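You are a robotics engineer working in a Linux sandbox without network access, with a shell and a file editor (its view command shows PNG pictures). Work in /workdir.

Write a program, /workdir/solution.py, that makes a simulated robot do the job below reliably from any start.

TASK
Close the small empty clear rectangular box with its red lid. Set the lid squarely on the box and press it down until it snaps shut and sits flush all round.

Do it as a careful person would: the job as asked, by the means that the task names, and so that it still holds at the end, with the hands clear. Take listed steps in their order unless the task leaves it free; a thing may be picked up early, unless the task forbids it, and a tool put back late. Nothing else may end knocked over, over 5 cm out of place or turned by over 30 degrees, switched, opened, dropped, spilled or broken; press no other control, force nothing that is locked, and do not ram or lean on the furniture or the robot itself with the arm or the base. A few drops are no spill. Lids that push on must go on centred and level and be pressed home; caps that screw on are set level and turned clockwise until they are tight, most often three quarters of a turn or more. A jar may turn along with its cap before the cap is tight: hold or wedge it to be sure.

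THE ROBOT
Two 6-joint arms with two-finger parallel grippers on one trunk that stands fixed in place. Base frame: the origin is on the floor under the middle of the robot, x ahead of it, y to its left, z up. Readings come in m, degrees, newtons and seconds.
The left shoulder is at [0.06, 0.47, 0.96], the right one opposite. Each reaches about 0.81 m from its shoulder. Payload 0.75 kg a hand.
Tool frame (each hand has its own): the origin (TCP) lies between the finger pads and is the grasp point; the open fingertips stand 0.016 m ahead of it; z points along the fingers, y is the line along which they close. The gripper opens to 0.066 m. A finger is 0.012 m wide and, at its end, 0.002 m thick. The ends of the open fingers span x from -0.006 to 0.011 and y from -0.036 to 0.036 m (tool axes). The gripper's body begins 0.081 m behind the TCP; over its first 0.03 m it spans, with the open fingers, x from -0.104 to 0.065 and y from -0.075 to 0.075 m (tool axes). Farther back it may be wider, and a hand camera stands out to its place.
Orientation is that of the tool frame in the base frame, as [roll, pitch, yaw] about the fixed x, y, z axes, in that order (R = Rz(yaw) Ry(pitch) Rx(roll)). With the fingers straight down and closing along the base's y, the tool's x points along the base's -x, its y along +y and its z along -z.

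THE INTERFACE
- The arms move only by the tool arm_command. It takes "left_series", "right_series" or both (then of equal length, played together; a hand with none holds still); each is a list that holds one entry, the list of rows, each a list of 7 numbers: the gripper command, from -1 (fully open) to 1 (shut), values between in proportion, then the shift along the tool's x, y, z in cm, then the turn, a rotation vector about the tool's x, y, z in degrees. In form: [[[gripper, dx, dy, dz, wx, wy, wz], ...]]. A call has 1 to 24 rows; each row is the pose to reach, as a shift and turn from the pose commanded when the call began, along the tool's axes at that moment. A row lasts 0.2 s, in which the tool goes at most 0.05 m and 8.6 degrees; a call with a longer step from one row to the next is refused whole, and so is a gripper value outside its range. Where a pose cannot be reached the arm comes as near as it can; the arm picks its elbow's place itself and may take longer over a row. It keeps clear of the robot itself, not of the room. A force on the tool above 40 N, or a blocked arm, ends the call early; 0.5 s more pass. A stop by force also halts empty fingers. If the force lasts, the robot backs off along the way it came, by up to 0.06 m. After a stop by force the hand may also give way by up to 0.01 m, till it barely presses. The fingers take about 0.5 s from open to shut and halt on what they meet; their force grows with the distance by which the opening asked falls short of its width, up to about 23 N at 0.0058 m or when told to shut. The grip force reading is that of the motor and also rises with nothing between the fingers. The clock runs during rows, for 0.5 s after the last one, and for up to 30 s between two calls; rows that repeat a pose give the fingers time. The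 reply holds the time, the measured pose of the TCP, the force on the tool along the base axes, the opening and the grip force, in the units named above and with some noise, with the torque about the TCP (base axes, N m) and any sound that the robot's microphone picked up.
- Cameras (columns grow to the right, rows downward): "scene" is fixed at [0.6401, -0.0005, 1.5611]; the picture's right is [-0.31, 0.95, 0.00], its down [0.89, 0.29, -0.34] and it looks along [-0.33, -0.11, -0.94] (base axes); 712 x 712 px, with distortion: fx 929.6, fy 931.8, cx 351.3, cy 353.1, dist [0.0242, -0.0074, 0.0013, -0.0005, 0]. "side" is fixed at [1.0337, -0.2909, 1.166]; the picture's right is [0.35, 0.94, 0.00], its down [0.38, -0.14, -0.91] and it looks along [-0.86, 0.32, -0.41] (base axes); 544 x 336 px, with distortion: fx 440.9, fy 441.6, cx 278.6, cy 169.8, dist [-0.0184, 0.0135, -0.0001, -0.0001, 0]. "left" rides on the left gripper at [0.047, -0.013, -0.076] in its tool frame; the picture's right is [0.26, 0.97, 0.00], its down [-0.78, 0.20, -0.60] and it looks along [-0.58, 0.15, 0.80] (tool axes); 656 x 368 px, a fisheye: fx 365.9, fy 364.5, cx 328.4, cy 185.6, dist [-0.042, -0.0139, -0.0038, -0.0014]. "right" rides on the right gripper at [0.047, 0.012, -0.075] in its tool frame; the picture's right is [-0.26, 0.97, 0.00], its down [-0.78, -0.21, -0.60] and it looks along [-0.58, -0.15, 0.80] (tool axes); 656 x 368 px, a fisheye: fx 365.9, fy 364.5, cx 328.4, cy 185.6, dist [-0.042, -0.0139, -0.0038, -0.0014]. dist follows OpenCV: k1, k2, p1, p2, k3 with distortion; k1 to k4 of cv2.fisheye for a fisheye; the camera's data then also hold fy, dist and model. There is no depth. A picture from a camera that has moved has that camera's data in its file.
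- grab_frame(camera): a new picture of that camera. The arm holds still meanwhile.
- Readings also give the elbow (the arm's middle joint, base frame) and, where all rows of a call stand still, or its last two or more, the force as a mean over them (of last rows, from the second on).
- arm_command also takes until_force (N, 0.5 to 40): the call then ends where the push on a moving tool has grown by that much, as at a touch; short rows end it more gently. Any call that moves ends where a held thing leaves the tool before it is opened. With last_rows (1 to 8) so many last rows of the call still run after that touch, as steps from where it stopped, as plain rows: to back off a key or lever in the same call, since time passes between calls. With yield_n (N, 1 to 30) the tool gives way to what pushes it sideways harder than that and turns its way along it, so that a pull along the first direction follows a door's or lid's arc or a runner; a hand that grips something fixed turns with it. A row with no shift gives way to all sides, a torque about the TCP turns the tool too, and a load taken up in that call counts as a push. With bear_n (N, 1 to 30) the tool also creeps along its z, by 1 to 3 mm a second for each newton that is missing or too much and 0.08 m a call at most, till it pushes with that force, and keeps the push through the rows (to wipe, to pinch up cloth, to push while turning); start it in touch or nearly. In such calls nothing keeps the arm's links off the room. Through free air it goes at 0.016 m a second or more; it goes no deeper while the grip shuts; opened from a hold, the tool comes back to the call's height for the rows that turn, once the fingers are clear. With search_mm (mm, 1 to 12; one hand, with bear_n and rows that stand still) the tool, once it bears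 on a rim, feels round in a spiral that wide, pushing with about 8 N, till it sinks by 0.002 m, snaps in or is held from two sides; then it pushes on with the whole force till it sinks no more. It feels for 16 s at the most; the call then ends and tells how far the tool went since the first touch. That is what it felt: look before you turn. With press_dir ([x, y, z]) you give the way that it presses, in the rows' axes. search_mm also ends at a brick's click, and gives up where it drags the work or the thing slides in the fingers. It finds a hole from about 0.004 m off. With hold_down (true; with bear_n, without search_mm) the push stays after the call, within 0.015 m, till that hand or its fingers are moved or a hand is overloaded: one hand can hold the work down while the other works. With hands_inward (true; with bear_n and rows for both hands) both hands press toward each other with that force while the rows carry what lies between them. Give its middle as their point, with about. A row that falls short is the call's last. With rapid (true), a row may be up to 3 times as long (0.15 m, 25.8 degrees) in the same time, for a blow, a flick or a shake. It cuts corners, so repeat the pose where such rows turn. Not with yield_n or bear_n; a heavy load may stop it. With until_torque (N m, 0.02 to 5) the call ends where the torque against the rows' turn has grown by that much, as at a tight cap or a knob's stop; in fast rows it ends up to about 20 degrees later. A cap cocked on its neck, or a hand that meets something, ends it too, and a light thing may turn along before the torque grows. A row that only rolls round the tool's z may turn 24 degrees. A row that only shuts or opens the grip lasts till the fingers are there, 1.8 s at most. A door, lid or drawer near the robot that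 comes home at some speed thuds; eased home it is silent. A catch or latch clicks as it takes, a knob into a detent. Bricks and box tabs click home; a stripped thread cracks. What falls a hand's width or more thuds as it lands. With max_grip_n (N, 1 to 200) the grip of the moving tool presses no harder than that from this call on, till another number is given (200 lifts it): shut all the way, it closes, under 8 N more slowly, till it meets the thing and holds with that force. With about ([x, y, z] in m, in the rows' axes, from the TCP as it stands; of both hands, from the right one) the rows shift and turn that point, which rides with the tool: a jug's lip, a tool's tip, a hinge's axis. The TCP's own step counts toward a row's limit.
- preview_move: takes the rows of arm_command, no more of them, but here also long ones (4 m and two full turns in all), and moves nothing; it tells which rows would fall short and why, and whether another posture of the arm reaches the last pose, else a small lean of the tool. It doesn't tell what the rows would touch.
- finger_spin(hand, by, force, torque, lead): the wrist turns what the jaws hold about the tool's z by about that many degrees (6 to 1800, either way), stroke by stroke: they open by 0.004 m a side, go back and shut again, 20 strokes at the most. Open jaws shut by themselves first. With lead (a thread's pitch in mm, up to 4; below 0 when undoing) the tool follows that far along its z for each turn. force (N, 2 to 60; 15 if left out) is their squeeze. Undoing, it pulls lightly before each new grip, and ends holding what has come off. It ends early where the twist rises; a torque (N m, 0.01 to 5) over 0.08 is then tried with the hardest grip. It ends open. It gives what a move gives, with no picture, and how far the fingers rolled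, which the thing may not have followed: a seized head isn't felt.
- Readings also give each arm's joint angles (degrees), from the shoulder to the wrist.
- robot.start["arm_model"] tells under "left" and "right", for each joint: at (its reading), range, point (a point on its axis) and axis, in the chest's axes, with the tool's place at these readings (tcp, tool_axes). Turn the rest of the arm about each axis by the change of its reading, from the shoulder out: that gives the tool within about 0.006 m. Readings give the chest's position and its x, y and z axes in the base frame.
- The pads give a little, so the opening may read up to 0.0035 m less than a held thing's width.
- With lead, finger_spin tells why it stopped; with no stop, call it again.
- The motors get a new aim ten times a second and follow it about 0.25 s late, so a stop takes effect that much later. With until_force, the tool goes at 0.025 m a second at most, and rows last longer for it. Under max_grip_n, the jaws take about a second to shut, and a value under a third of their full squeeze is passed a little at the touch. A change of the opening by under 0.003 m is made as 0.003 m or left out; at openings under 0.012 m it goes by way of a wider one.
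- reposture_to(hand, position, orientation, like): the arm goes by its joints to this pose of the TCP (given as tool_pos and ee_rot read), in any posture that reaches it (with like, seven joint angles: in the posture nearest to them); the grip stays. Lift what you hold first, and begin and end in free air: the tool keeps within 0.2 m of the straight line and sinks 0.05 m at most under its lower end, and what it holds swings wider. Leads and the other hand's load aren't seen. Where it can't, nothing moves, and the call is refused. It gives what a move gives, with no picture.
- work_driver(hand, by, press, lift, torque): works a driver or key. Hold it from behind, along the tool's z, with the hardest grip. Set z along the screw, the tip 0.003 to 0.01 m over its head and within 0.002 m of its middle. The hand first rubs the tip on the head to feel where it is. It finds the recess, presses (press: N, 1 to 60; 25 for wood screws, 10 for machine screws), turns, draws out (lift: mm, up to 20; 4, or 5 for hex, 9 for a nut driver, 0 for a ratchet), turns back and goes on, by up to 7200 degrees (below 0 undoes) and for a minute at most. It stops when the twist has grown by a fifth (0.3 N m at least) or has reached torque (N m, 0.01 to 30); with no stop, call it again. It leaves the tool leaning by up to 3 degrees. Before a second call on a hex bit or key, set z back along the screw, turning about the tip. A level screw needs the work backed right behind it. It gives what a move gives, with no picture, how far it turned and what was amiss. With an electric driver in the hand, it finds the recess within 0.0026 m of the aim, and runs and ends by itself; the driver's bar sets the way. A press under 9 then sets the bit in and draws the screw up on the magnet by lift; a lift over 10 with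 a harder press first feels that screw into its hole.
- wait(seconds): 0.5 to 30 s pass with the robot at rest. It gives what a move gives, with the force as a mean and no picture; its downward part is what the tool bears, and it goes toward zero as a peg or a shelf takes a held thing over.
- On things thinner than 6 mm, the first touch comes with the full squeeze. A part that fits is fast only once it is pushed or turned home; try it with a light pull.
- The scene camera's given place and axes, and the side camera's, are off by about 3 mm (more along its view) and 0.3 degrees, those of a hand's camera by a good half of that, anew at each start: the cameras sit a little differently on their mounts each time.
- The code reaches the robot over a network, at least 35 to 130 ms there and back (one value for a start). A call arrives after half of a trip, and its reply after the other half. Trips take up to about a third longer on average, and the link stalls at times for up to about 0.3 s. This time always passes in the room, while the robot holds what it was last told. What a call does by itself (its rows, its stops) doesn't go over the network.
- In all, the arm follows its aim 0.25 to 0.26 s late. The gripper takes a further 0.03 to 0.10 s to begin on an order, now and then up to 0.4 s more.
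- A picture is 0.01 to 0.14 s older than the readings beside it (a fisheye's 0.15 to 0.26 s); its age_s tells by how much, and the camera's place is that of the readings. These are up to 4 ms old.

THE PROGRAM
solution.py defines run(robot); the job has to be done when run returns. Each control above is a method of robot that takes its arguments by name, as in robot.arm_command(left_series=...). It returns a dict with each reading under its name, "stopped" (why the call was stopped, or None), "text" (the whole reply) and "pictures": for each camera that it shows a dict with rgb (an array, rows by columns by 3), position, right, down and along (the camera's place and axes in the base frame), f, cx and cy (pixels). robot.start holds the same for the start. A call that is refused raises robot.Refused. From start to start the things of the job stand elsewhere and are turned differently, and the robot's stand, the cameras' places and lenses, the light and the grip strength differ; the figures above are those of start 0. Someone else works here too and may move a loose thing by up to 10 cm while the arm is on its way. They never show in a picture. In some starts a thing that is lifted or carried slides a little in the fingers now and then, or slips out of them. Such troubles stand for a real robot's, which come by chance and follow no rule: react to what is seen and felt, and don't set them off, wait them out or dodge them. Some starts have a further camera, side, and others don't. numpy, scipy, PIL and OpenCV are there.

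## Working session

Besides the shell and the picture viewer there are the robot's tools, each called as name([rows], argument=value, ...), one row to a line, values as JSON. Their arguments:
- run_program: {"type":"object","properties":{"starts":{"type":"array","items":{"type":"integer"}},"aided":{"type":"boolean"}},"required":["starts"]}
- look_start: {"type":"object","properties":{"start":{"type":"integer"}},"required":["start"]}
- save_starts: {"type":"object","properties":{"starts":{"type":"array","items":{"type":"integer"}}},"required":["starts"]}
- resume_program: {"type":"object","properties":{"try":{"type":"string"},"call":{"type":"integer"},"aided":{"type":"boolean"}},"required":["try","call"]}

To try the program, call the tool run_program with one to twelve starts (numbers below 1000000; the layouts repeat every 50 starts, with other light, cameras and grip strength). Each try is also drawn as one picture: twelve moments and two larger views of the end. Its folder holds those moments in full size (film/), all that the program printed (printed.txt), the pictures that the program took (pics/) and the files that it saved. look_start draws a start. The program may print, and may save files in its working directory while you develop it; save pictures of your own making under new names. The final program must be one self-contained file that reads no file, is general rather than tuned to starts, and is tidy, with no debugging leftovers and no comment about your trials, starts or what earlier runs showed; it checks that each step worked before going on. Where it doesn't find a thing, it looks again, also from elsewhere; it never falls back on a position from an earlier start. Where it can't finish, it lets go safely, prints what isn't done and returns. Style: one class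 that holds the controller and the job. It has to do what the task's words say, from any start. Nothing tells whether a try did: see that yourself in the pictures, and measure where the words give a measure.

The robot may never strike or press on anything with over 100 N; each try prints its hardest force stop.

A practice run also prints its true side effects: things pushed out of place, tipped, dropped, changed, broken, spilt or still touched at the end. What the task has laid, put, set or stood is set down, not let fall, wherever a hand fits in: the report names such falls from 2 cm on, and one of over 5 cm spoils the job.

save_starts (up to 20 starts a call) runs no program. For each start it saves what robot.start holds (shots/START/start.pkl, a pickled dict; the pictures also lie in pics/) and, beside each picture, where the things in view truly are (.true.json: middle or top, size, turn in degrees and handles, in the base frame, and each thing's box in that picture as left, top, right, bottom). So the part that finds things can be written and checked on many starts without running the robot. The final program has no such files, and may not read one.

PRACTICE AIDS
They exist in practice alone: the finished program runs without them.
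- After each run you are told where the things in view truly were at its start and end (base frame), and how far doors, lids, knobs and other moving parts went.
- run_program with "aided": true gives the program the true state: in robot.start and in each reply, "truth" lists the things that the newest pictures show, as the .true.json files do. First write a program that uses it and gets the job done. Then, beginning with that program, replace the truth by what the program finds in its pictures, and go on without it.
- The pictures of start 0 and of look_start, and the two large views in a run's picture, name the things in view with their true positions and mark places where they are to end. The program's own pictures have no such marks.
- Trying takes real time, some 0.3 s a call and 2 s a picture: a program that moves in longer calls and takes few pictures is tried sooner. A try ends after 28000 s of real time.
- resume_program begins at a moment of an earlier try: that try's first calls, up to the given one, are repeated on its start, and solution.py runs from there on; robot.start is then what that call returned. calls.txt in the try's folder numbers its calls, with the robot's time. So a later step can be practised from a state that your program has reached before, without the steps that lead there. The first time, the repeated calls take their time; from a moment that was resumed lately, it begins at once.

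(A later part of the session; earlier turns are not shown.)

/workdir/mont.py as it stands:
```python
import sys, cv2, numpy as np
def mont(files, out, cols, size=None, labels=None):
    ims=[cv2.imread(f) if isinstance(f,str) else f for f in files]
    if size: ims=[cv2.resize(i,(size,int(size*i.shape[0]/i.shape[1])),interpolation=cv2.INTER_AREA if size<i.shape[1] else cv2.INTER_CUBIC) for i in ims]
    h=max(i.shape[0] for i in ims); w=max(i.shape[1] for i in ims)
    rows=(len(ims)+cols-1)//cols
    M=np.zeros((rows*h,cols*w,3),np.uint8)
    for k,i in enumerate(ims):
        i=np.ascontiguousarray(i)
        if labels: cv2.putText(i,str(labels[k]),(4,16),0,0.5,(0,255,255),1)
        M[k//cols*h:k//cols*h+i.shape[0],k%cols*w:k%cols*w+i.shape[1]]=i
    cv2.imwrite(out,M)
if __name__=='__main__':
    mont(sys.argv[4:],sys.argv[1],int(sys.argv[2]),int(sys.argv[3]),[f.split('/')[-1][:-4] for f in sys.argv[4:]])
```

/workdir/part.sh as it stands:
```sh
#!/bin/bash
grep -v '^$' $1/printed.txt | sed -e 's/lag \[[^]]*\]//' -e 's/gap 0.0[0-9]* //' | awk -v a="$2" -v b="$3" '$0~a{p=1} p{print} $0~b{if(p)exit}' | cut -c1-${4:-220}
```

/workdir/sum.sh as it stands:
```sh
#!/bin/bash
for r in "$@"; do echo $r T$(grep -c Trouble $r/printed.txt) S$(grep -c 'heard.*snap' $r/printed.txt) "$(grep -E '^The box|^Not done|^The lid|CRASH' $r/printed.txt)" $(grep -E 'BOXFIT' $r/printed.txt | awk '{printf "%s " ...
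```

```bash
cd /workdir && cp final_a.py solution.py && R=$(ls -d runs/* | tail -1 | cut -c6-8) && ./sum.sh runs/${R}_*; for d in runs/${R}_*; do echo "#### $d"; grep -E 'Trouble|PULLFIT|CHECK|^== (pull|press|take)|plan|SCOUT' $d/printed.txt | sed -e 's/ lid \[.*//' | cut -c1-150 | head -24; done
```

```text
runs/069_start41 T1 S1 The box is shut. 0.93 0.98 lid [0.527, 0.135, 0.779] -130.0 t0
runs/069_start441 T1 S1 The box is shut. 0.90 0.86 lid [0.578, 0.089, 0.779] -129.0 t0
runs/069_start464 T1 S1 The box is shut. 0.98 0.94 lid [0.359, 0.023, 0.779] 171.0 t0
runs/069_start491 T1 S1 The box is shut. 0.92 0.84 lid [0.577, 0.087, 0.779] -129.0 t0
runs/069_start514 T1 S1 The box is shut. 0.95 0.87 lid [0.351, 0.07, 0.779] 166.0 t0
runs/069_start541 T11 S0 Not done: the lid has not snapped onto the box. 0.94 0.98 0.88 0.90 0.83 0.89 lid [0.54, 0.129, 0.788] 31.0 t16
runs/069_start591 T1 S1 The box is shut. 0.97 0.90 lid [0.592, 0.185, 0.779] 47.0 t0
runs/069_start664 T0 S1 The box is shut. 0.95 0.91 lid [0.357, 0.071, 0.779] 169.0 t0
runs/069_start714 T0 S1 The box is shut. 1.00 0.95 lid [0.355, 0.072, 0.779] 169.0 t0
runs/069_start91 T11 S0 Not done: the lid has not snapped onto the box. 0.93 0.80 lid [0.563, 0.07, 0.781] -133.0 t0
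#### runs/069_start41
  plan inf 2.8 s
== pull_box call 3 t 6.5
  PULLFIT True True 0.79 [ 5.9  1.2  8.1  1.5  3.  -2.4] [ 5.9  1.2  0.   0.   0.  -2.4]  box [0.588, 0.098, 0.75] -134.0 t0
  PULLFIT False False 0.45 [ 5.9 -5.  -4.1 -0.7 -1.   2.3] None  box [0.511, 0.131, 0.75] -131.0 t0
  CHECK [-78.1  32.2   0. ] False  box [0.511, 0.131, 0.75] -131.0 t0
Trouble: the rim was not seen below the hand
  plan 6.4 right [ 0.5188 -0.1803  0.72  ] rpy [ 0.   0.  45.4] 26 5.7 s
== take call 12 t 22.4 right [ 0.5188 -0.1803  0.72  ] rpy [ 0.   0.  45.4] 26 0.0 0.003
== press call 56 t 92.6
#### runs/069_start441
  plan inf 1.4 s
== pull_box call 3 t 5.9
  PULLFIT True True 0.83 [-1.3  3.4  7.2  2.9  2.4 -1.8] [-1.3  3.3  0.   0.   0.  -1.7]  box [0.588, 0.098, 0.75] -134.0 t0
  PULLFIT False False 0.67 [ 0.8 -1.2  1.6 -4.1 -1.7 -1.3] None  box [0.588, 0.098, 0.75] -134.0 t0
  CHECK [-0.1 -0.   0. ] True  box [0.588, 0.098, 0.75] -134.0 t0
Trouble: the rim was not seen below the hand
  plan inf 1.4 s
== pull_box call 12 t 21.5
  PULLFIT True True 0.84 [-1.3  4.   7.4  3.   2.8 -2. ] [-0.7  2.1  0.   0.   0.  -2.1]  box [0.588, 0.098, 0.75] -134.0 t0
  PULLFIT False True 0.69 [ 0.3  0.5  4.2 -3.3 -1.5 -0.9] [ 0.3  0.5  0.   0.   0.  -1. ]  box [0.588, 0.098, 0.75] -134.0 t0
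  CHECK [-34.3 -27.3   0. ] False  box [0.553, 0.071, 0.75] -130.0 t0
  plan 3.5 right [ 0.5281 -0.1808  0.7224] rpy [ 0.  0. 45.] 22 0.1 s
== take call 27 t 52.7 right [ 0.5281 -0.1808  0.7224] rpy [ 0.  0. 45.] 22 0.0 0.003
== press call 67 t 113.9
#### runs/069_start464
  plan inf 4.3 s
== pull_box call 3 t 6.6
  PULLFIT True False 0.41 [ -7.9 -16.7 -12.5  -4.1   7.4  -0.3] None  box [0.343, 0.025, 0.75] -13.0 t0
  CHECK [  7.4 -55.4   0. ] False  box [0.343, 0.025, 0.75] -13.0 t0
Trouble: the rim was not seen below the hand
  plan inf 1.5 s
== pull_box call 10 t 21.1
  PULLFIT True True 0.96 [ 4.8  2.2 14.5 -0.3  1.3  4.2] [4.8 2.2 0.  0.  0.  4.2]  box [0.343, 0.025, 0.75] -13.0 t0
  PULLFIT False True 0.95 [ 0.1 -0.5  0.5  0.3 -0.1  0.3] [ 0.1 -0.5  0.   0.   0.   0.3]  box [0.343, 0.025, 0.75] -13.0 t0
  CHECK [ 36.8 -11.9   0. ] False  box [0.38, 0.013, 0.75] -10.0 t0
  plan 15.9 right [ 0.3545 -0.0913  0.7154] rpy [  0.    0.  179.8] 10 2.9 s
== take call 25 t 52.8 right [ 0.3545 -0.0913  0.7154] rpy [  0.    0.  179.8] 10 0.0 0.003
== take call 47 t 90.0 left [ 0.3602 -0.044   0.831 ] rpy [  0.3  -0.4 -40.4] 22 0.001 0.0015
== press call 87 t 154.8
#### runs/069_start491
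  plan inf 3.6 s
== pull_box call 3 t 6.0
  PULLFIT True True 0.86 [-4.8 -1.1  4.9  2.9  2.2 -1.4] [-4.8 -1.1  0.   0.   0.  -1.4]  box [0.588, 0.098, 0.75] -134.0 t0
  PULLFIT False False 0.68 [-1.  -1.  -0.3 -4.5 -1.9 -1.3] None  box [0.588, 0.098, 0.75] -134.0 t0
  CHECK [-0.  -0.1  0. ] True  box [0.588, 0.098, 0.75] -134.0 t0
Trouble: the rim was not seen below the hand
  plan inf 1.3 s
== pull_box call 12 t 22.0
  PULLFIT True True 0.84 [-7.   0.6  4.9  3.1  2.8 -1.6] [-6.  -2.8  0.   0.   0.  -1.7]  box [0.588, 0.098, 0.75] -134.0 t0
  PULLFIT False True 0.79 [-0.7  2.3  3.1  0.8  0.8 -0.2] [-0.7  2.3  0.   0.   0.  -0.2]  box [0.588, 0.098, 0.75] -134.0 t0
  CHECK [-41.2 -36.1   0. ] False  box [0.547, 0.062, 0.75] -131.0 t0
  plan 2.4 right [ 0.5315 -0.1781  0.7255] rpy [ 0.   0.  44.7] 22 0.1 s
== take call 27 t 53.4 right [ 0.5315 -0.1781  0.7255] rpy [ 0.   0.  44.7] 22 0.0 0.003
== press call 71 t 119.7
#### runs/069_start514
  plan inf 6.1 s
== pull_box call 3 t 6.2
  PULLFIT True True 0.95 [-10.1   3.1   4.9   0.8   0.1   4. ] [-10.1   3.1   0.    0.    0.    4. ]  box [0.336, 0.082, 0.75] -12.0 t0
  PULLFIT False True 0.92 [-0.2  0.3  0.2 -0.1 -0.2  0.1] [-0.2  0.3  0.   0.   0.   0.1]  box [0.336, 0.082, 0.75] -12.0 t0
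  CHECK [33.8 -9.3  0. ] False  box [0.37, 0.073, 0.75] -12.0 t0
  plan 11.4 right [ 0.3622 -0.0984  0.7256] rpy [0.  0.  0.1] 14 2.2 s
== take call 18 t 40.3 right [ 0.3622 -0.0984  0.7256] rpy [0.  0.  0.1] 14 0.0 0.003
Trouble: the right arm fell short of its aim
  plan 14.9 right [ 0.3622 -0.0985  0.7265] rpy [   0.     0.  -179.9] 10 3.5 s
== take call 25 t 58.7 right [ 0.3622 -0.0985  0.7265] rpy [   0.     0.  -179.9] 10 0.0 0.003
== take call 50 t 101.6 left [ 0.3685 -0.0195  0.8387] rpy [ -0.1  10.  -40.3] 22 0.001 0.0015
== press call 92 t 170.5
#### runs/069_start541
  plan inf 2.9 s
== pull_box call 3 t 6.5
  PULLFIT True False 0.5 [-4.6 -0.1 -0.9 -5.2 -4.1 -4.1] None  box [0.524, 0.147, 0.75] -134.0 t0
  CHECK [-79.7  60.3   0. ] False  box [0.51, 0.157, 0.75] -134.0 t0
Trouble: the rim was not seen below the hand
  plan 5.3 right [ 0.5309 -0.1736  0.7218] rpy [ 0.   0.  45.2] 18 8.3 s
== take call 10 t 21.1 right [ 0.5309 -0.1736  0.7218] rpy [ 0.   0.  45.2] 18 0.0 0.003
== take call 34 t 59.9 left [ 0.4504 -0.0005  0.8421] rpy [  0.2  -0.7 -80.1] 22 0.001 0.0015
== press call 79 t 135.2
Trouble: the left arm was stopped: stopped in row 6 (left hand): the force on the tool passed its limit at 40 N (the readings are from after the stop)
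== SCOUT find_lid [0.5068 0.1435 0.7673] rpy [ 0.  0. 43.]  box [0.522, 0.163, 0.75] -134.0 t0
  plan 1.0 left [0.5068 0.1435 0.7673] rpy [ 0.  0. 43.] 22 0.9 s
== take call 114 t 202.1 left [0.5068 0.1435 0.7673] rpy [ 0.  0. 43.] 22 0.001 0.002
Trouble: something holds the left arm back
== pull_box call 152 t 259.0
  PULLFIT True True 0.92 [-8.2 -3.6  9.1  3.6  1.5  0.7] [-8.2 -3.6  0.   0.   0.   0.7]  box [0.522, 0.157, 0.75] -138.0 t0
  PULLFIT False True 0.86 [ 0.3  0.1 -0.2 -0.1  0.  -0.2] [ 0.3  0.1  0.   0.   0.  -0.2]  box [0.522, 0.157, 0.75] -138.0 t0
Trouble: the right arm cannot reach along that way
== pull_box call 164 t 283.6
  PULLFIT True True 0.91 [-7.6 -2.9  8.4  3.7  1.3  0.8] [-7.6 -2.9  0.   0.   0.   0.7]  box [0.522, 0.157, 0.75] -138.0 t0
  PULLFIT False True 0.89 [-0.4 -0.5  0.6 -0.3  0.1 -0.1] [-0.4 -0.5  0.   0.   0.  -0.1]  box [0.522, 0.157, 0.75] -138.0 t0
Trouble: the right arm cannot reach along that way
Trouble: something holds the left arm back
== SCOUT find_lid [0.5386 0.1282 0.7772] rpy [16.5 -2.  28. ]  box [0.525, 0.155, 0.75] -141.0 t0
#### runs/069_start591
  plan inf 1.7 s
== pull_box call 3 t 6.6
  PULLFIT True True 0.73 [-2.1 -1.   0.8 -1.8 -1.1 -2.3] [-2.1 -1.   0.   0.   0.  -2.3]  box [0.588, 0.098, 0.75] -134.0 t0
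  PULLFIT False True 0.79 [-0.3 -0.7 -3.1  3.4  3.   0.2] [-0.3 -0.7  0.   0.   0.   0.2]  box [0.586, 0.121, 0.75] -134.0 t0
  CHECK [-6.1 82.4  0. ] False  box [0.582, 0.181, 0.75] -133.0 t0
  plan 10.7 right [ 0.53   -0.1776  0.7287] rpy [ 0.   0.  44.9] 18 4.5 s
== take call 18 t 38.6 right [ 0.53   -0.1776  0.7287] rpy [ 0.   0.  44.9] 18 0.0 0.003
== take call 43 t 77.8 left [ 0.4494 -0.0013  0.8436] rpy [  0.1   9.7 -80.1] 18 0.001 0.0015
== press call 95 t 163.0
Trouble: the lid is not where it was
== press call 101 t 173.8
#### runs/069_start664
  plan inf 3.8 s
== pull_box call 3 t 6.2
  PULLFIT True True 0.95 [-0.5  5.1  6.2 -0.3  0.7  4.4] [-0.5  5.1  0.   0.   0.   4.4]  box [0.336, 0.082, 0.75] -12.0 t0
  PULLFIT False True 0.94 [-1.6  0.5  1.6  0.9 -0.3  0.2] [-1.6  0.5  0.   0.   0.   0.2]  box [0.336, 0.082, 0.75] -12.0 t0
  CHECK [ 36.9 -11.2   0. ] False  box [0.372, 0.071, 0.75] -9.0 t0
  plan 14.1 right [ 0.3524 -0.1018  0.723 ] rpy [  0.    0.  179.8] 10 3.2 s
== take call 18 t 38.5 right [ 0.3524 -0.1018  0.723 ] rpy [  0.    0.  179.8] 10 0.0 0.003
== take call 42 t 78.6 left [ 0.3587 -0.0269  0.8331] rpy [ -0.1  10.1 -40.1] 22 0.001 0.0015
== press call 83 t 144.1
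#### runs/069_start714
  plan inf 3.0 s
== pull_box call 3 t 6.7
  PULLFIT True True 0.93 [ 5.9  0.2  5.1 -0.4  1.2  3.9] [5.9 0.2 0.  0.  0.  3.9]  box [0.336, 0.082, 0.75] -13.0 t0
  PULLFIT False True 0.94 [-0.   0.1  0.3  0.2  0.  -0. ] [-0.   0.1  0.   0.   0.  -0. ]  box [0.336, 0.082, 0.75] -13.0 t0
  CHECK [ 41.4 -10.2   0. ] False  box [0.376, 0.071, 0.75] -11.0 t0
  plan 14.4 right [ 0.3465 -0.0961  0.7243] rpy [   0.     0.  -179.9] 10 1.9 s
== take call 18 t 39.4 right [ 0.3465 -0.0961  0.7243] rpy [   0.     0.  -179.9] 10 0.0 0.003
== take call 43 t 81.5 left [ 0.3589 -0.0183  0.8365] rpy [  0.    9.7 -40.3] 22 0.001 0.0015
== press call 83 t 148.9
#### runs/069_start91
  plan inf 3.3 s
== pull_box call 3 t 6.6
  PULLFIT True True 0.92 [-8.2  0.2  6.9  1.   2.  -2. ] [-8.2  0.2  0.   0.   0.  -1.9]  box [0.588, 0.098, 0.75] -134.0 t0
  PULLFIT False True 0.72 [-0.4  2.4  3.3  1.4  0.6  0.5] [-0.4  2.4  0.   0.   0.   0.4]  box [0.588, 0.098, 0.75] -134.0 t0
  CHECK [-36.7 -35.8   0. ] False  box [0.553, 0.064, 0.75] -132.0 t0
  plan 3.1 right [ 0.5335 -0.1827  0.7194] rpy [ 0.  0. 45.] 22 0.1 s
== take call 21 t 43.6 right [ 0.5335 -0.1827  0.7194] rpy [ 0.  0. 45.] 22 0.0 0.003
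Trouble: the right arm was stopped: stopped in row 6 (right hand): the held thing left the tool; the commanded pose is now the measured one
  plan 4.3 right [ 0.5411 -0.1759  0.7325] rpy [ 0.  0. 45.] 22 0.9 s
== take call 44 t 78.9 right [ 0.5411 -0.1759  0.7325] rpy [ 0.  0. 45.] 22 0.0 0.003
== SCOUT find_lid None  box [0.563, 0.07, 0.75] -133.0 t0
  plan inf 0.0 s
Trouble: no hand can bring the lid to the box
== SCOUT find_lid None  box [0.563, 0.07, 0.75] -133.0 t0
  plan inf 0.0 s
Trouble: no hand can bring the lid to the box
== SCOUT find_lid None  box [0.563, 0.07, 0.75] -133.0 t0
  plan inf 0.0 s
Trouble: no hand can bring the lid to the box
== SCOUT find_lid None  box [0.563, 0.07, 0.75] -133.0 t0
  plan inf 0.0 s
Trouble: no hand can bring the lid to the box
== SCOUT find_lid None  box [0.563, 0.07, 0.75] -133.0 t0
  plan inf 0.0 s
```

```bash
cd /workdir && grep -v '^$' runs/069_start91/printed.txt | sed -e 's/lag \[[^]]*\]//' -e 's/gap 0.0[0-9]* //' | awk '/== let_go/{n++} n>=2{print} /Trouble: no hand/{exit}' | cut -c1-190 | head -60; ls runs/069_start91/pics/*.png | sed -n 26,36p; python3 mont.py /tmp/v.png 2 640 $(ls runs/069_start91/pics/*.png | tail -4)
```

```text
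== let_go call 82 t 135.5 right
    84 r err [ 0.7  1.5 -2.   0.1  0.2  0.1] q [47. 54. 55.  1. 50.  1.] F [21.5, 23.9, -6.3]   box [0.563, 0.07, 0.75] -133.0 t0 lid [0.563, 0.07, 0.781] -133.0 t0
== survey call 84 t 139.2
    85 r err [-1.   0.2 -2.8 -0.   0.3  0.4] q [47. 40. 56.  2. 63.  1.] F [0.3, -0.3, -9.2]   box [0.563, 0.07, 0.75] -133.0 t0 lid [0.563, 0.07, 0.781] -133.0 t0
    86 r err [-0.9  6.   6.3  1.3 -1.9  0.7] q [  4. -18. 115.   1.  81.   3.] F [14.8, 2.2, 3.3]   box [0.563, 0.07, 0.75] -133.0 t0
  [87] lid scene share 0.97 [0.5675 0.0693 0.7731] rpy [ 2.1 19.7 47.7] d [ -0.5  -0.7  13.5 -13.2  14.8  -0.6]  box [0.563, 0.07, 0.75] -133.0 t0
  [87] lid scene share 0.79 [0.5702 0.0718 0.7565] rpy [ 0.  -0.1 47.6] d [ 2.2  1.8 -3.1  0.  -0.  -0.4]  box [0.563, 0.07, 0.75] -133.0 t0
  [87] lid scene share 0.97 [0.5675 0.0693 0.7736] rpy [ 1.9 20.1 47.7] d [ 0.1  0.   0.5 -0.4  0.1  0.1]  box [0.563, 0.07, 0.75] -133.0 t0
  [87] lid scene share 0.80 [0.5702 0.0718 0.7564] rpy [ 0.  -0.1 47.6] d [-0.  -0.  -0.1  0.  -0.   0. ]  box [0.563, 0.07, 0.75] -133.0 t0
    88 r err [-3.9  2.1 -1.9  0.2  0.2  0.8] q [63. 21. 66.  0. 93. 62.] F [-10.1, -19.0, -9.2]   box [0.563, 0.07, 0.75] -133.0 t0 lid [0.563, 0.07, 0.781] -133.0 t0
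  [89] lid right share 0.57 [0.604  0.0898 0.7098] rpy [-17.5  -2.8  47. ] d [ 28.   11.8 -24.8 -10.5 -14.2   4.5]  box [0.563, 0.07, 0.75] -133.0 t0 lid [0.563, 0.07, 0.781] -133.0 t0
  [89] lid right share 0.55 [0.573  0.0856 0.7445] rpy [-0.  -0.  45.2] d [-3.   7.6  9.9  0.  -0.   3.2]  box [0.563, 0.07, 0.75] -133.0 t0 lid [0.563, 0.07, 0.781] -133.0 t0
  [89] lid right share 0.57 [0.6123 0.0923 0.7027] rpy [-17.8  -7.2  49.6] d [ 8.3  2.6 -7.1  3.1 -3.1  2.6]  box [0.563, 0.07, 0.75] -133.0 t0 lid [0.563, 0.07, 0.781] -133.0 t0
  [89] lid right share 0.55 [0.5715 0.0854 0.7461] rpy [ 0.  -0.  45.2] d [-1.5 -0.2  1.6  0.  -0.   0. ]  box [0.563, 0.07, 0.75] -133.0 t0 lid [0.563, 0.07, 0.781] -133.0 t0
    90 r err [-4.2  2.7  5.6  1.4 -0.4  0.6] q [ 48. -10. 104.   1.  85.  47.] F [9.0, 11.8, 6.4]   box [0.563, 0.07, 0.75] -133.0 t0
  [91] lid right share 0.15 [ 0.5136 -0.3804  0.7938] rpy [23.   4.  36.8] d [ 5.6 -6.4  9.2 16.6 16.4  3. ]  box [0.563, 0.07, 0.75] -133.0 t0
  [91] lid right share 0.14 [ 0.5079 -0.3739  0.7845] rpy [-0.   0.  40.9] d [-0.1  0.1 -0.1 -0.   0.   7.9]  box [0.563, 0.07, 0.75] -133.0 t0
  [91] lid right share 0.15 [ 0.5136 -0.3804  0.7938] rpy [23.   4.1 36.9] d [ 0. -0.  0. -0.  0.  0.]  box [0.563, 0.07, 0.75] -133.0 t0
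  [91] lid right share 0.14 [ 0.5079 -0.3738  0.7844] rpy [ 0.   0.  41.1] d [-0.   0.1 -0.  -0.   0.   0.2]  box [0.563, 0.07, 0.75] -133.0 t0
    92 r err [-1.3  5.8  6.9  1.4 -1.9  0.4] q [  4. -18. 115.   1.  81.   4.] F [13.5, 2.0, 5.3]   box [0.563, 0.07, 0.75] -133.0 t0
    93 l err [  2.2  -0.2 -17.4   1.9   0.2  -0.2] q [63. 22. 67. -1. 93. 63.] F [-8.1, 16.9, -7.6]   box [0.563, 0.07, 0.75] -133.0 t0 lid [0.563, 0.07, 0.781] -133.0 t0
  [94] lid left share 0.99 [0.5571 0.0617 0.7652] rpy [ 1.8  1.3 44. ] d [ 19.1  -0.3 -19.4   0.4   2.1   2. ]  box [0.563, 0.07, 0.75] -133.0 t0 lid [0.563, 0.07, 0.781] -133.0 t0
  [94] lid left share 0.97 [0.5608 0.0616 0.7615] rpy [ 0.3  0.2 45. ] d [ 22.8  -0.4 -23.1   0.1   0.3   3. ]  box [0.563, 0.07, 0.75] -133.0 t0 lid [0.563, 0.07, 0.781] -133.0 t0
  [94] lid left share 0.99 [0.5572 0.0617 0.7651] rpy [ 1.8  1.3 44. ] d [ 0. -0. -0.  0.  0. -0.]  box [0.563, 0.07, 0.75] -133.0 t0 lid [0.563, 0.07, 0.781] -133.0 t0
  [94] lid left share 0.97 [0.5608 0.0616 0.7614] rpy [ 0.3  0.2 45. ] d [ 0.  -0.  -0.   0.1  0.3  0. ]  box [0.563, 0.07, 0.75] -133.0 t0 lid [0.563, 0.07, 0.781] -133.0 t0
    95 l err [ -1.3   3.5 -18.1   1.8   0.7  -0. ] q [50. 41. 57. -2. 85. 50.] F [-14.1, 15.7, -1.9]   box [0.563, 0.07, 0.75] -133.0 t0 lid [0.563, 0.07, 0.781] -133.0 t0
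    96 l err [  0.4   3.8 -21.    2.1   0.8   0.1] q [50. 40. 57. -2. 89. 50.] F [1.3, -0.4, -7.8]   box [0.563, 0.07, 0.75] -133.0 t0 lid [0.563, 0.07, 0.781] -133.0 t0
    97 l err [ 0.7 -0.2 -6.3  1.4 -0.2  0. ] q [ 48.  -8. 104.  -1.  85.  48.] F [8.3, -11.1, 5.4]   box [0.563, 0.07, 0.75] -133.0 t0 lid [0.563, 0.07, 0.781] -133.0 t0
  [98] lid left share 0.33 [0.6193 0.052  0.7448] rpy [  0.2   2.5 132.9] d [-12.7  -8.   10.2  -1.8  -1.8 -14.1]  box [0.563, 0.07, 0.75] -133.0 t0 lid [0.563, 0.07, 0.781] -133.0 t0
  [98] lid left share 0.32 [0.6171 0.0544 0.7458] rpy [  0.    0.  135.5] d [-14.9  -5.6  11.2  -0.   -0.  -11.5]  box [0.563, 0.07, 0.75] -133.0 t0 lid [0.563, 0.07, 0.781] -133.0 t0
  [98] lid left share 0.29 [0.6135 0.0495 0.7507] rpy [ -3.9  10.  126. ] d [-5.8 -2.6  5.9 -3.2 -7.9 -6.4]  box [0.563, 0.07, 0.75] -133.0 t0 lid [0.563, 0.07, 0.781] -133.0 t0
  [98] lid left share 0.31 [0.6081 0.0551 0.7527] rpy [ -0.   0. 133.] d [-9.   0.7  6.9 -0.  -0.  -2.5]  box [0.563, 0.07, 0.75] -133.0 t0 lid [0.563, 0.07, 0.781] -133.0 t0
    99 l err [-0.1  1.8 -0.9  1.  -0.3  0.1] q [  4. -16. 115.  -1.  81.   5.] F [12.7, -3.1, 4.2]   box [0.563, 0.07, 0.75] -133.0 t0
== SCOUT find_lid None  box [0.563, 0.07, 0.75] -133.0 t0
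  box None
== pick call 99 t 172.3
  plan inf 0.0 s
Trouble: no hand can bring the lid to the box
runs/069_start91/pics/091_right.png
runs/069_start91/pics/108_scene.png
runs/069_start91/pics/110_right.png
runs/069_start91/pics/113_right.png
runs/069_start91/pics/116_left.png
runs/069_start91/pics/121_left.png
runs/069_start91/pics/123_scene.png
runs/069_start91/pics/125_right.png
runs/069_start91/pics/127_right.png
runs/069_start91/pics/131_left.png
runs/069_start91/pics/136_left.png
```

View /tmp/v.png

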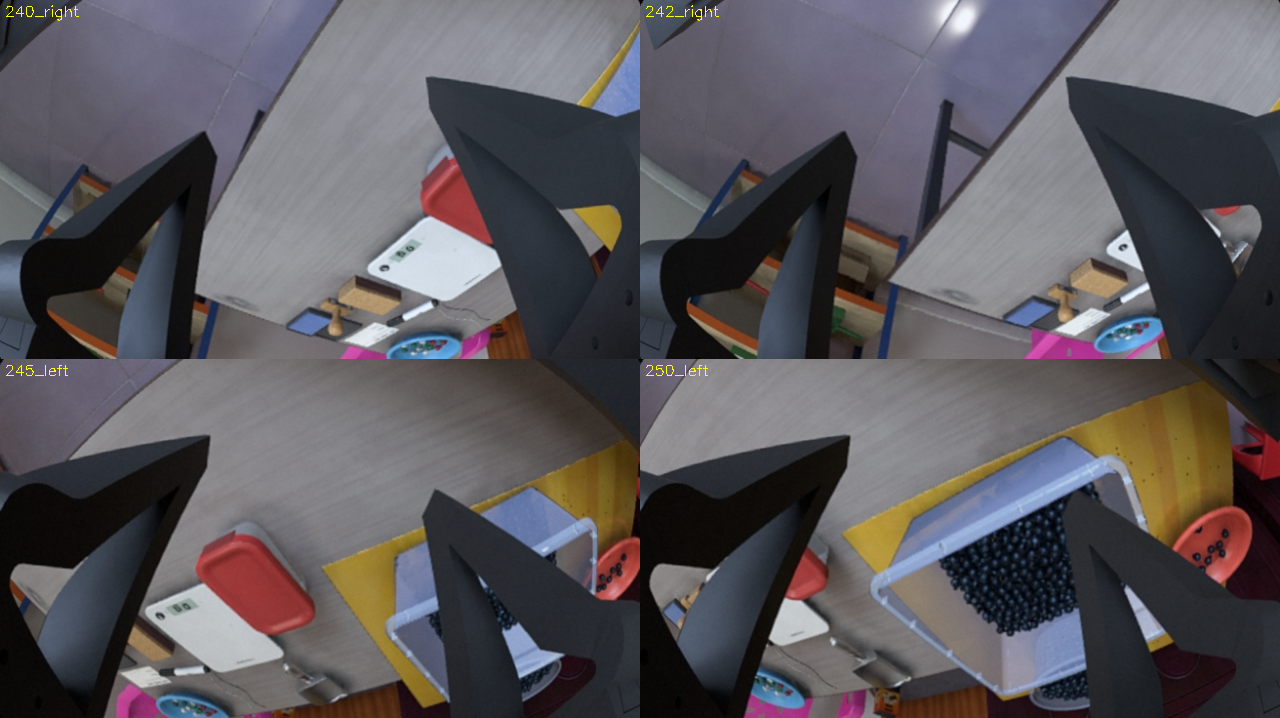

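```bash
cd /workdir && wc -l core.py final_a.py solution.py && cat core.py | sed -n 1,420p
```

```text
  1070 core.py
  1049 final_a.py
  1049 solution.py
  3168 total
"""Close the clear box with its red lid.

The lid is wider than the gripper opens, so it is pinched by the edges of one of its end tabs.
Poses are 4 x 4 matrices in metres; small differences between poses are in mm and degrees.
"""
import itertools
from contextlib import suppress
from operator import itemgetter
from types import SimpleNamespace

import cv2
import numpy as np
from numpy.linalg import inv, norm
from scipy.ndimage import gaussian_filter
from scipy.spatial import ConvexHull
from scipy.spatial.transform import Rotation


def pose(shift=(0, 0, 0), turn=(0, 0, 0)):
    """The pose with this origin and this rotation vector."""
    matrix = np.eye(4)
    matrix[:3, :3] = cv2.Rodrigues(np.radians(np.array(turn, float)))[0]
    matrix[:3, 3] = shift
    return matrix


def apply(matrix, points):
    return np.asarray(points) @ matrix[:3, :3].T + matrix[:3, 3]


def unit(vectors):
    return vectors / norm(vectors, axis=-1, keepdims=True)


def between(start, end):
    """The shift and the turn, in the outer frame's axes, that lead from one pose to another."""
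    turn = Rotation.from_matrix(end[:3, :3] @ start[:3, :3].T).as_rotvec(degrees=True)
    return np.r_[1000 * (end[:3, 3] - start[:3, 3]), turn]


def moved(start, step):
    """The pose that such a shift and turn lead to."""
    return pose(start[:3, 3] + np.asarray(step[:3]) / 1000, step[3:]) @ pose(-start[:3, 3]) @ start


def raised(start, height):
    return pose((0, 0, height)) @ start


def levelled(start, height=None):
    """The level pose that has the same place and heading, at another height if one is given."""
    place = start[:3, 3] if height is None else (*start[:2, 3], height)
    return pose(place, (0, 0, np.degrees(np.arctan2(start[1, 0], start[0, 0]))))


def tilt(matrix):
    return np.degrees(np.arccos(np.clip(matrix[2, 2], -1, 1)))


def ring(length, width, radius, height, spacing):
    """Points round a level rounded rectangle, and their outward directions."""
    a, b, arc = length / 2 - radius, width / 2 - radius, radius * np.pi / 2
    count = round((a + b + arc) / spacing)
    run = (np.arange(count) + 0.5) * (a + b + arc) / count
    angle = np.clip((run - b) / radius, 0, np.pi / 2)
    out = np.c_[np.cos(angle), np.sin(angle), np.zeros(count)]
    points = np.c_[a - np.maximum(run - b - arc, 0), np.minimum(run, b), np.full(count, height)]
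    return [np.vstack([q, q[::-1] * [-1, 1, 1], q * [-1, -1, 1], q[::-1] * [1, -1, 1]])
            for q in (points + radius * out, out)]


class BoxCloser:
    # The lid's frame lies in the middle of its skirt's lower edge, x along its length.
    LID = (0.170, 0.098, 0.030)
    LID_HEIGHT, LID_FLOOR, TAB_DROP, TAB_WIDTH = 0.017, 0.013, 0.010, 0.050
    # The box's frame is that of a lid lying loose in its seat. The rim is a round bead.
    RIM, RIM_HEIGHT, BEAD = (0.157, 0.085, 0.0235), 0.0055, (0.0025, 0.0035)
    SEAT_HEIGHT = 0.052
    # The lid is carried, and its held end hooked over the rim, with its far end raised by this angle.
    LEAN = 10

    # The corners of a fingertip in the tool's frame, and the tool with its fingers down.
    TIP_FRONT, TIP_REAR = np.array([-0.0013, 0, 0.016]), np.array([0.009, 0, 0.016])
    OPEN, AJAR, SHUT = -1.0, -0.85, 1.0
    DOWN, ABOUT_FACE = pose(turn=(0, 180, 0)), pose(turn=(0, 0, 180))
    # How far each joint stops short of its aim, going down and going up, and how much that may differ.
    LAG, LAG_RANGE = np.array([[-0.15, -1.6, -0.1, 0, -0.5, 0], [0.15, 0.7, 0.5, 0, -0.1, 0]]), (0.5, 1.3, 1.2, 2, 2, 2)
    PITCHES = (26, 22, 18, 14, 10)
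    SAFE_HEIGHT, HAND_OVER_COST = 0.22, 3
    MIDDLE = np.array([0.45, 0, 0])  # Both hands reach well here.
    # The hand's camera, and the (x, z) that it has to stay ahead of or above: the robot's own platform.
    LENS, PLATFORM = np.array([0.047, 0, -0.075]), (0.195, 0.845)
    # Points up the front and rear edges of both fingers when they are ajar, the four tips first.
    FINGERS = np.array([(x + run * dx, side * (0.03 + run * dy), 0.016 - run) for run in np.arange(0, 0.06, 0.005)
                        for x, dx, dy in ((-0.0013, -0.18, 0), (0.009, 0.235, 0.32)) for side in (1, -1)])

    def __init__(self, robot):
        self.robot, self.reading = robot, robot.start
        self.arms = [self.make_arm(name) for name in ("right", "left")]
        self.lid_parts = self.make_lid()
        self.table = self.box = self.lid = self.spot = self.holder = None
        self.placed = self.snapped = self.box_stayed = False
        self.pulls = self.troubles = self.hitches = 0
        self.shoved = np.zeros(3)  # About how far the hands have moved the box.

    def call(self, control, **arguments):
        try:
            reply = getattr(self.robot, control)(**arguments)
        except self.robot.Refused as refusal:
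            raise RuntimeError(f"a call was refused: {refusal}") from refusal
        self.snapped |= any(line.startswith("heard") and "snap" in line for line in reply["text"].splitlines())
        return reply

    # ---- Arms ----

    def make_arm(self, name):
        model, used = self.reading["arm_model"][name], [0, 1, 3, 4, 5, 6]
        chest = np.array(self.reading["chest position"])
        home = pose(chest + model["tcp"], Rotation.from_matrix(np.transpose(model["tool_axes"])).as_rotvec(degrees=True))
        arm = SimpleNamespace(
            name=name, used=used, home=home, zero=np.array(model["at"])[used], limits=np.array(model["range"])[used],
            points=np.array(model["point"])[used] + chest, axes=unit(np.array(model["axis"])[used]),
            lag=self.LAG.copy(), way=np.zeros(6, int), offsets=np.zeros(6), bias=np.eye(4), mount=None,
            grip=self.OPEN, held=None, setbacks=[], knocks=[])
        arm.aim = self.read_pose(arm)
        return arm

    def read_pose(self, arm):
        turn = Rotation.from_euler("xyz", self.reading[arm.name + "_ee_rot"], degrees=True)
        return pose(self.reading[arm.name + "_tool_pos"], turn.as_rotvec(degrees=True))

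    def tool(self, arm):
        """Where the tool is: its reading, put right by what the cameras have shown."""
        return self.forward(arm, self.joints(arm) + arm.offsets)[0] @ arm.bias

    def calibrate(self, arm, tool):
        """Take this for the tool's true pose. Most of the difference is put down to the joints."""
        angles = self.joints(arm)
        read, jacobian = self.forward(arm, angles)
        weighted, prior = jacobian.T / np.repeat([4, 0.7], 3) ** 2, np.diag(np.array([1, 1, 1.5, 2.5, 2.5, 2.5]) ** -2)
        arm.offsets = np.linalg.solve(weighted @ jacobian + prior, weighted @ between(read, tool))
        arm.bias = inv(self.forward(arm, angles + arm.offsets)[0]) @ tool

    def joints(self, arm):
        angles = np.array(self.reading[arm.name + "_joint angles"])[arm.used]
        exact = self.inverse(arm, self.read_pose(arm), angles)
        return angles if exact is None else exact

    @staticmethod
    def forward(arm, angles):
        """The tool's pose at these joint angles, and its Jacobian."""
        link, axes, points = np.eye(4), [], []
        for axis, point, angle in zip(arm.axes, arm.points, angles - arm.zero):
            axes.append(link[:3, :3] @ axis)
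            points.append(apply(link, point))
            turn = pose(turn=axis * angle)
            turn[:3, 3] = point - turn[:3, :3] @ point
            link = link @ turn
        tool = link @ arm.home
        return tool, np.c_[np.radians(1000 * np.cross(axes, tool[:3, 3] - points)), axes].T

    @staticmethod
    def reach(arm, tool):
        """The way from the shoulder to the wrist."""
        return apply(tool @ inv(arm.home), arm.points[4]) - arm.points[1]

    def inverse(self, arm, goal, near=None):
        """Joint angles for a pose, or None. With no posture to be near to, the wrist bends down."""
        wrist = self.reach(arm, goal)
        if norm(wrist) > 0.61:
            return None
        angles = near
        if near is None:
            waist = np.degrees(np.arctan2(wrist[1], wrist[0]))
            heading = np.degrees(np.arctan2(-goal[1, 0], -goal[0, 0]))
            side = np.sign(arm.axes[0, 2])
            angles = np.array([side * waist, 20, 90, 0, 60, (side * (waist - heading) + 180) % 360 - 180])
        weights = np.array([1, 1, 1, 3, 3, 3])
        for _ in range(30):
            tool, jacobian = self.forward(arm, angles)
            error, jacobian = between(tool, goal) * weights, jacobian * weights[:, None]
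            if norm(error) < 0.05:
                if near is None and angles[4] < 0:
                    angles = (angles * [1, 1, 1, 1, -1, 1] + [180, 180, 180, 0, 180, 0]) % 360 - 180
                return angles if np.all((angles > arm.limits[:, 0]) & (angles < arm.limits[:, 1])) else None
            step = np.linalg.solve(jacobian.T @ jacobian + 0.01 * np.eye(6), jacobian.T @ error)
            angles = angles + step * min(1, 25 / abs(step).max())
        return None

    def send(self, arm, aims):
        """Command a series of tool poses, as they read."""
        rows = [arm.aim]
        for aim in aims:
            start, step = rows[-1], between(rows[-1], aim)
            count = int(max(norm(step[:3]) / 45, norm(step[3:]) / 8)) + 1
            rows += [moved(start, step * (k + 1) / count) for k in range(count)]
        for first in range(1, len(rows), 24):
            part = rows[first:first + 24]
            steps = [between(np.eye(4), inv(arm.aim) @ row) / [10, 10, 10, 1, 1, 1] for row in part]
            series = {arm.name + "_series": [[[arm.grip, *step.tolist()] for step in steps]]}
            self.reading = self.call("arm_command", **series)
            arm.aim = part[-1]
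            if self.reading["stopped"]:
                arm.aim = self.read_pose(arm)
                if "left the tool" not in self.reading["stopped"]:
                    arm.knocks.append(aims[-1])
                raise RuntimeError(f"the {arm.name} arm was stopped: {self.reading['stopped']}")
            if "out of reach" in self.reading["text"]:
                arm.aim = self.forward(arm, self.joints(arm) + self.LAG[arm.way, np.arange(6)])[0]
                arm.knocks.append(aims[-1])
                raise RuntimeError(f"the {arm.name} arm fell short of its aim")

    @staticmethod
    def eased(count):
        """Parts of a way of so many strides, with a gentle start and end: the soft joints overshoot otherwise."""
        strides = np.r_[0.5, np.ones(count - 1), 0.4, 0.1]
        return np.cumsum(strides) / strides.sum()

    def follow(self, arm, postures, learn=False):
        """Pass through joint postures. Each joint is aimed past its goal by the lag that it has shown."""
        last, aims, each = self.joints(arm), [], np.arange(6)
        moving = abs(postures - last).max(0) > 0.05
        for posture in postures:
            arm.way = np.where(moving, posture > last, arm.way)
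            aimed, last = posture + arm.lag[arm.way, each], posture
            aims.append(self.forward(arm, aimed)[0])
        self.send(arm, aims + aims[-1:])
        if learn:
            change = np.clip(last - self.joints(arm), -1.5, 1.5)
            arm.lag[arm.way[:3], each[:3]] += (change * moving)[:3]
            arm.lag[:, 3:] += 0.4 * change[3:]
            arm.lag = np.clip(arm.lag, self.LAG - self.LAG_RANGE, self.LAG + self.LAG_RANGE)

    def move(self, arm, goal, stride=20, about=np.eye(4), learn=False):
        """Move a frame that rides with the tool straight to a pose, at most stride mm a row."""
        start = self.tool(arm) @ about
        step, postures = between(start, goal), [self.joints(arm) + arm.offsets]
        for part in self.eased(int(max(norm(step[:3]), 5 * norm(step[3:])) / stride) + 1):
            postures.append(self.inverse(arm, moved(start, step * part) @ inv(arm.bias @ about), postures[-1]))
            if postures[-1] is None:
                raise RuntimeError(f"the {arm.name} arm cannot reach along that way")
        self.follow(arm, postures[1:] - arm.offsets, learn)

    def settle(self, arm, goal, tolerance, stride=10, about=np.eye(4), tries=5):
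        """Move until the frame is within so many mm of the pose."""
        for _ in range(tries):
            self.move(arm, goal, stride, about, learn=True)
            error = between(self.tool(arm) @ about, goal)
            left = np.hypot(norm(error[:3]), norm(error[3:]))
            if left < tolerance or (left > 10 and self.bearing(arm) > 20):
                break
        if left > 10:
            arm.knocks.append(goal @ inv(about))
            raise RuntimeError(f"something holds the {arm.name} arm back")

    def drawn_in(self, arm, tool, most):
        """This pose, nearer to the shoulder if the arm would be stretched farther than so many metres."""
        wrist = self.reach(arm, tool)
        return pose(unit(wrist) * min(0, most - norm(wrist))) @ tool

    def aloft(self, arm, tool):
        """The pose above this one at a safe height."""
        height = 0.96 if self.table is None else self.table + self.SAFE_HEIGHT
        return self.drawn_in(arm, raised(tool, max(0, height - tool[2, 3])), 0.56)

    def travel(self, arm, goal):
        """Take an empty hand to a pose by way of a safe height, and open it there."""
        arm.offsets, arm.bias = np.zeros(6), np.eye(4)
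        here, above = self.tool(arm), self.aloft(arm, goal)
        if self.aloft(arm, here)[2, 3] > here[2, 3] + 0.02:
            self.move(arm, self.aloft(arm, here), 30)
        start, end, arm.grip = self.joints(arm), self.inverse(arm, above), self.OPEN
        if end is None:
            raise RuntimeError(f"the {arm.name} arm cannot reach that place")
        self.follow(arm, start + np.outer(self.eased(int(abs(end - start).max() / 5) + 1), end - start))
        if not np.allclose(above, goal):
            self.move(arm, goal, 25)

    def park(self, arm):
        goal = pose((0.33, 0.96 * arm.points[1, 1], 1.02)) @ self.DOWN
        if norm(between(self.tool(arm), goal)[:3]) > 40:
            self.travel(arm, goal)

    def free_arms(self):
        return [arm for arm in self.arms if arm is not self.holder]

    def park_arms(self):
        for arm in self.free_arms():
            self.park(arm)

    def swing(self, arm, angle):
        """Turn the whole arm outward about its base."""
        turn = np.eye(6)[0] * angle * np.sign(arm.points[1, 1] * arm.axes[0, 2])
        self.follow(arm, self.joints(arm) + np.outer(self.eased(round(abs(angle) / 2.5)), turn))

    def set_grip(self, arm, grip):
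        arm.grip = grip
        self.send(arm, [arm.aim] * 5)

    def bearing(self, arm):
        return self.reading[arm.name + "_wrist_force"][2]

    def holds_tab(self, arm):
        return -0.0035 < self.reading[arm.name + "_finger_gap"] - self.TAB_WIDTH < 0.0005

    # ---- Pictures ----

    def look(self, camera):
        """A new picture; a hand's camera is placed by the corrected tool pose."""
        view = self.make_view(self.call("grab_frame", camera=camera)["pictures"][camera])
        for arm in self.arms:
            if arm.name == camera:
                view.pose = inv(self.read_pose(arm)) @ view.pose
                if arm.mount is None and arm.grip == self.OPEN:
                    tips = self.fit(view, np.eye(4), self.finger_outline, self.dark_edges, (22, 12, 6, 3, 3), (3, 0.15))
                    arm.mount = inv(tips.pose) if tips.share > 0.8 else None
                view.pose = (np.eye(4) if arm.mount is None else arm.mount) @ view.pose
                self.mask_fingers(view, self.reading[camera + "_finger_gap"])
                view.pose = self.tool(arm) @ view.pose
        return view

    def mask_fingers(self, view, gap):
        runs = np.linspace(0, 4, 9)[:, None]
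        for side in (1, -1):
            edges = [self.TIP_FRONT + runs * [-0.0036, 0, -0.02], self.TIP_REAR + runs * [0.0047, 0.0064 * side, -0.02]]
            finger = np.vstack([edges[0], edges[1] + [0, 0.002 * side, 0]]) + [0, side * gap / 2, 0]
            view.clear &= ~self.region(view, finger, 4)

    def region(self, view, points, margin):
        """The pixels that a convex thing covers, grown or shrunk by a margin."""
        mask = np.zeros(view.clear.shape, np.uint8)
        cv2.fillConvexPoly(mask, cv2.convexHull(self.project(view, points).round().astype(np.int32)), 1)
        return (cv2.dilate if margin > 0 else cv2.erode)(mask, np.ones((2 * abs(margin) + 1,) * 2)) > 0

    def lid_colour(self, view, lid):
        """How much each pixel's colour is one that the lid shows in this picture; glare turns it pale."""
        red, green, blue = cv2.split(view.rgb)
        bins = np.clip([green / 12, (red - green) / 3 + 4, (green - blue) / 3 + 10], 0, 21).astype(int)
        bins, points = np.ravel_multi_index(bins, (22,) * 3), apply(lid, np.vstack(self.lid_parts))
        inside, around = self.region(view, points, -5), self.region(view, points, 60) & ~self.region(view, points, 16)
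        own, other = (gaussian_filter(np.bincount(bins[mask & view.clear], minlength=22 ** 3).reshape(22, 22, 22) / 1.0, 0.7)
                      for mask in (inside, around))
        learnt = (own / (own + 2 * other + 0.5)).ravel()[bins] * (red - green > 12)
        return np.maximum(view.red, 0.3 * learnt).astype(np.float32)

    @staticmethod
    def make_view(picture):
        axes = Rotation.from_matrix(np.transpose([picture["right"], picture["down"], picture["along"]]))
        rgb = cv2.GaussianBlur(np.asarray(picture["rgb"], np.float32), (0, 0), 0.6)
        red, green, blue = cv2.split(rgb)
        off_hue = np.maximum(abs(green - blue) - 0.15 * (red - green), 0)  # Orange and pink are not the lid's red.
        fisheye = picture.get("model") == "fisheye"
        return SimpleNamespace(
            pose=pose(picture["position"], axes.as_rotvec(degrees=True)), rgb=rgb,
            least=0.6 if fisheye else 1,  # This much of an outline counts, even if less of it is in view.
            clear=np.pad(np.ones(np.array(red.shape) - 10, bool), 5),
            red=np.maximum(red - green - 2 * off_hue, 0) / (red + green + 25), blue=np.log(blue + 20), light=rgb.max(2),
            focal=np.array([picture["f"], picture.get("fy", picture["f"])]), centre=np.array([picture["cx"], picture["cy"]]),
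            dist=np.array(picture.get("dist", np.zeros(5)), float), fisheye=fisheye)

    @staticmethod
    def project(view, points):
        x, y, z = np.moveaxis(apply(inv(view.pose), points), -1, 0)
        d = view.dist
        if view.fisheye:
            radius = np.hypot(x, y) + 1e-12
            angle = np.minimum(np.arctan2(radius, z), 1.3)
            gain = angle * np.polyval([*d[::-1], 1], angle ** 2) / radius
            u, v = x * gain, y * gain
        else:
            x, y = np.clip([x, y] / np.maximum(z, 1e-3), -1, 1)
            square = x * x + y * y
            gain = np.polyval([d[4], d[1], d[0], 1], square) + 2 * (d[2] * y + d[3] * x)
            u, v = x * gain + d[3] * square, y * gain + d[2] * square
        return np.stack([u, v], -1) * view.focal + view.centre

    @staticmethod
    def sample(image, pixels):
        return cv2.remap(image, pixels.astype(np.float32), None, cv2.INTER_LINEAR, borderMode=cv2.BORDER_REPLICATE)

    @staticmethod
    def in_picture(view, pixels):
        columns, rows = np.moveaxis(np.clip(pixels, 0, np.array(view.clear.shape[::-1]) - 1).astype(int), -1, 0)
        return view.clear[rows, columns]

    # ---- Outlines: points as seen from an eye in the thing's frame, and the directions across them ----

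    def make_lid(self):
        layers = [(0, 0)] + [(0.0035 * (1 - np.cos(a)), self.LID_HEIGHT - 0.0039 * (1 - np.sin(a)))
                             for a in np.radians([0, 30, 60, 90])]
        body = [ring(*(np.array(self.LID) - inset * np.array([2, 2, 1])), z, 0.004)[0] for inset, z in layers]
        end, side = self.LID[0] / 2, self.TAB_WIDTH / 2
        tab = np.array(list(itertools.product((end - 0.002, end), (-side, side), (-self.TAB_DROP, 0.012))))
        return [np.vstack(body), tab, tab * [-1, 1, 1]]

    def lid_outline(self, eye):
        ahead = -unit(eye)
        right = unit(np.cross(ahead, [0.3, 0.5, 0.81]))

        def flat(points):
            return (points - eye) @ np.c_[right, np.cross(ahead, right)] / ((points - eye) @ ahead)[:, None]

        hulls = [ConvexHull(flat(part)) for part in self.lid_parts]
        points, normals = [], []
        for part, hull, spacing in zip(self.lid_parts, hulls, (0.004, 0.002, 0.002)):
            corners = part[hull.vertices]
            sides = np.roll(corners, -1, 0) - corners
            lengths = norm(np.cross(sides, unit(corners - eye)), axis=1)
            runs = np.r_[0, np.cumsum(lengths)]
            marks = np.arange(spacing / 2, runs[-1], spacing)
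            k = np.searchsorted(runs, marks) - 1
            point = corners[k] + sides[k] * ((marks - runs[k]) / lengths[k])[:, None]
            normal = unit(np.cross(sides[k], point - eye))
            normal *= np.sign(np.sum(normal * (point - part.mean(0)), 1))[:, None]
            beside = np.c_[flat(point + 0.0005 * normal), np.ones(len(point))]
            free = np.all([(beside @ other.equations.T).max(1) > 0 for other in hulls], 0)
            free &= (point[:, 2] > -1e-4) | (norm(eye) < 0.45)  # From high above, the tabs look dark rather than red.
            points.append(point[free])
            normals.append(normal[free])
        return np.vstack(points), np.vstack(normals)
```

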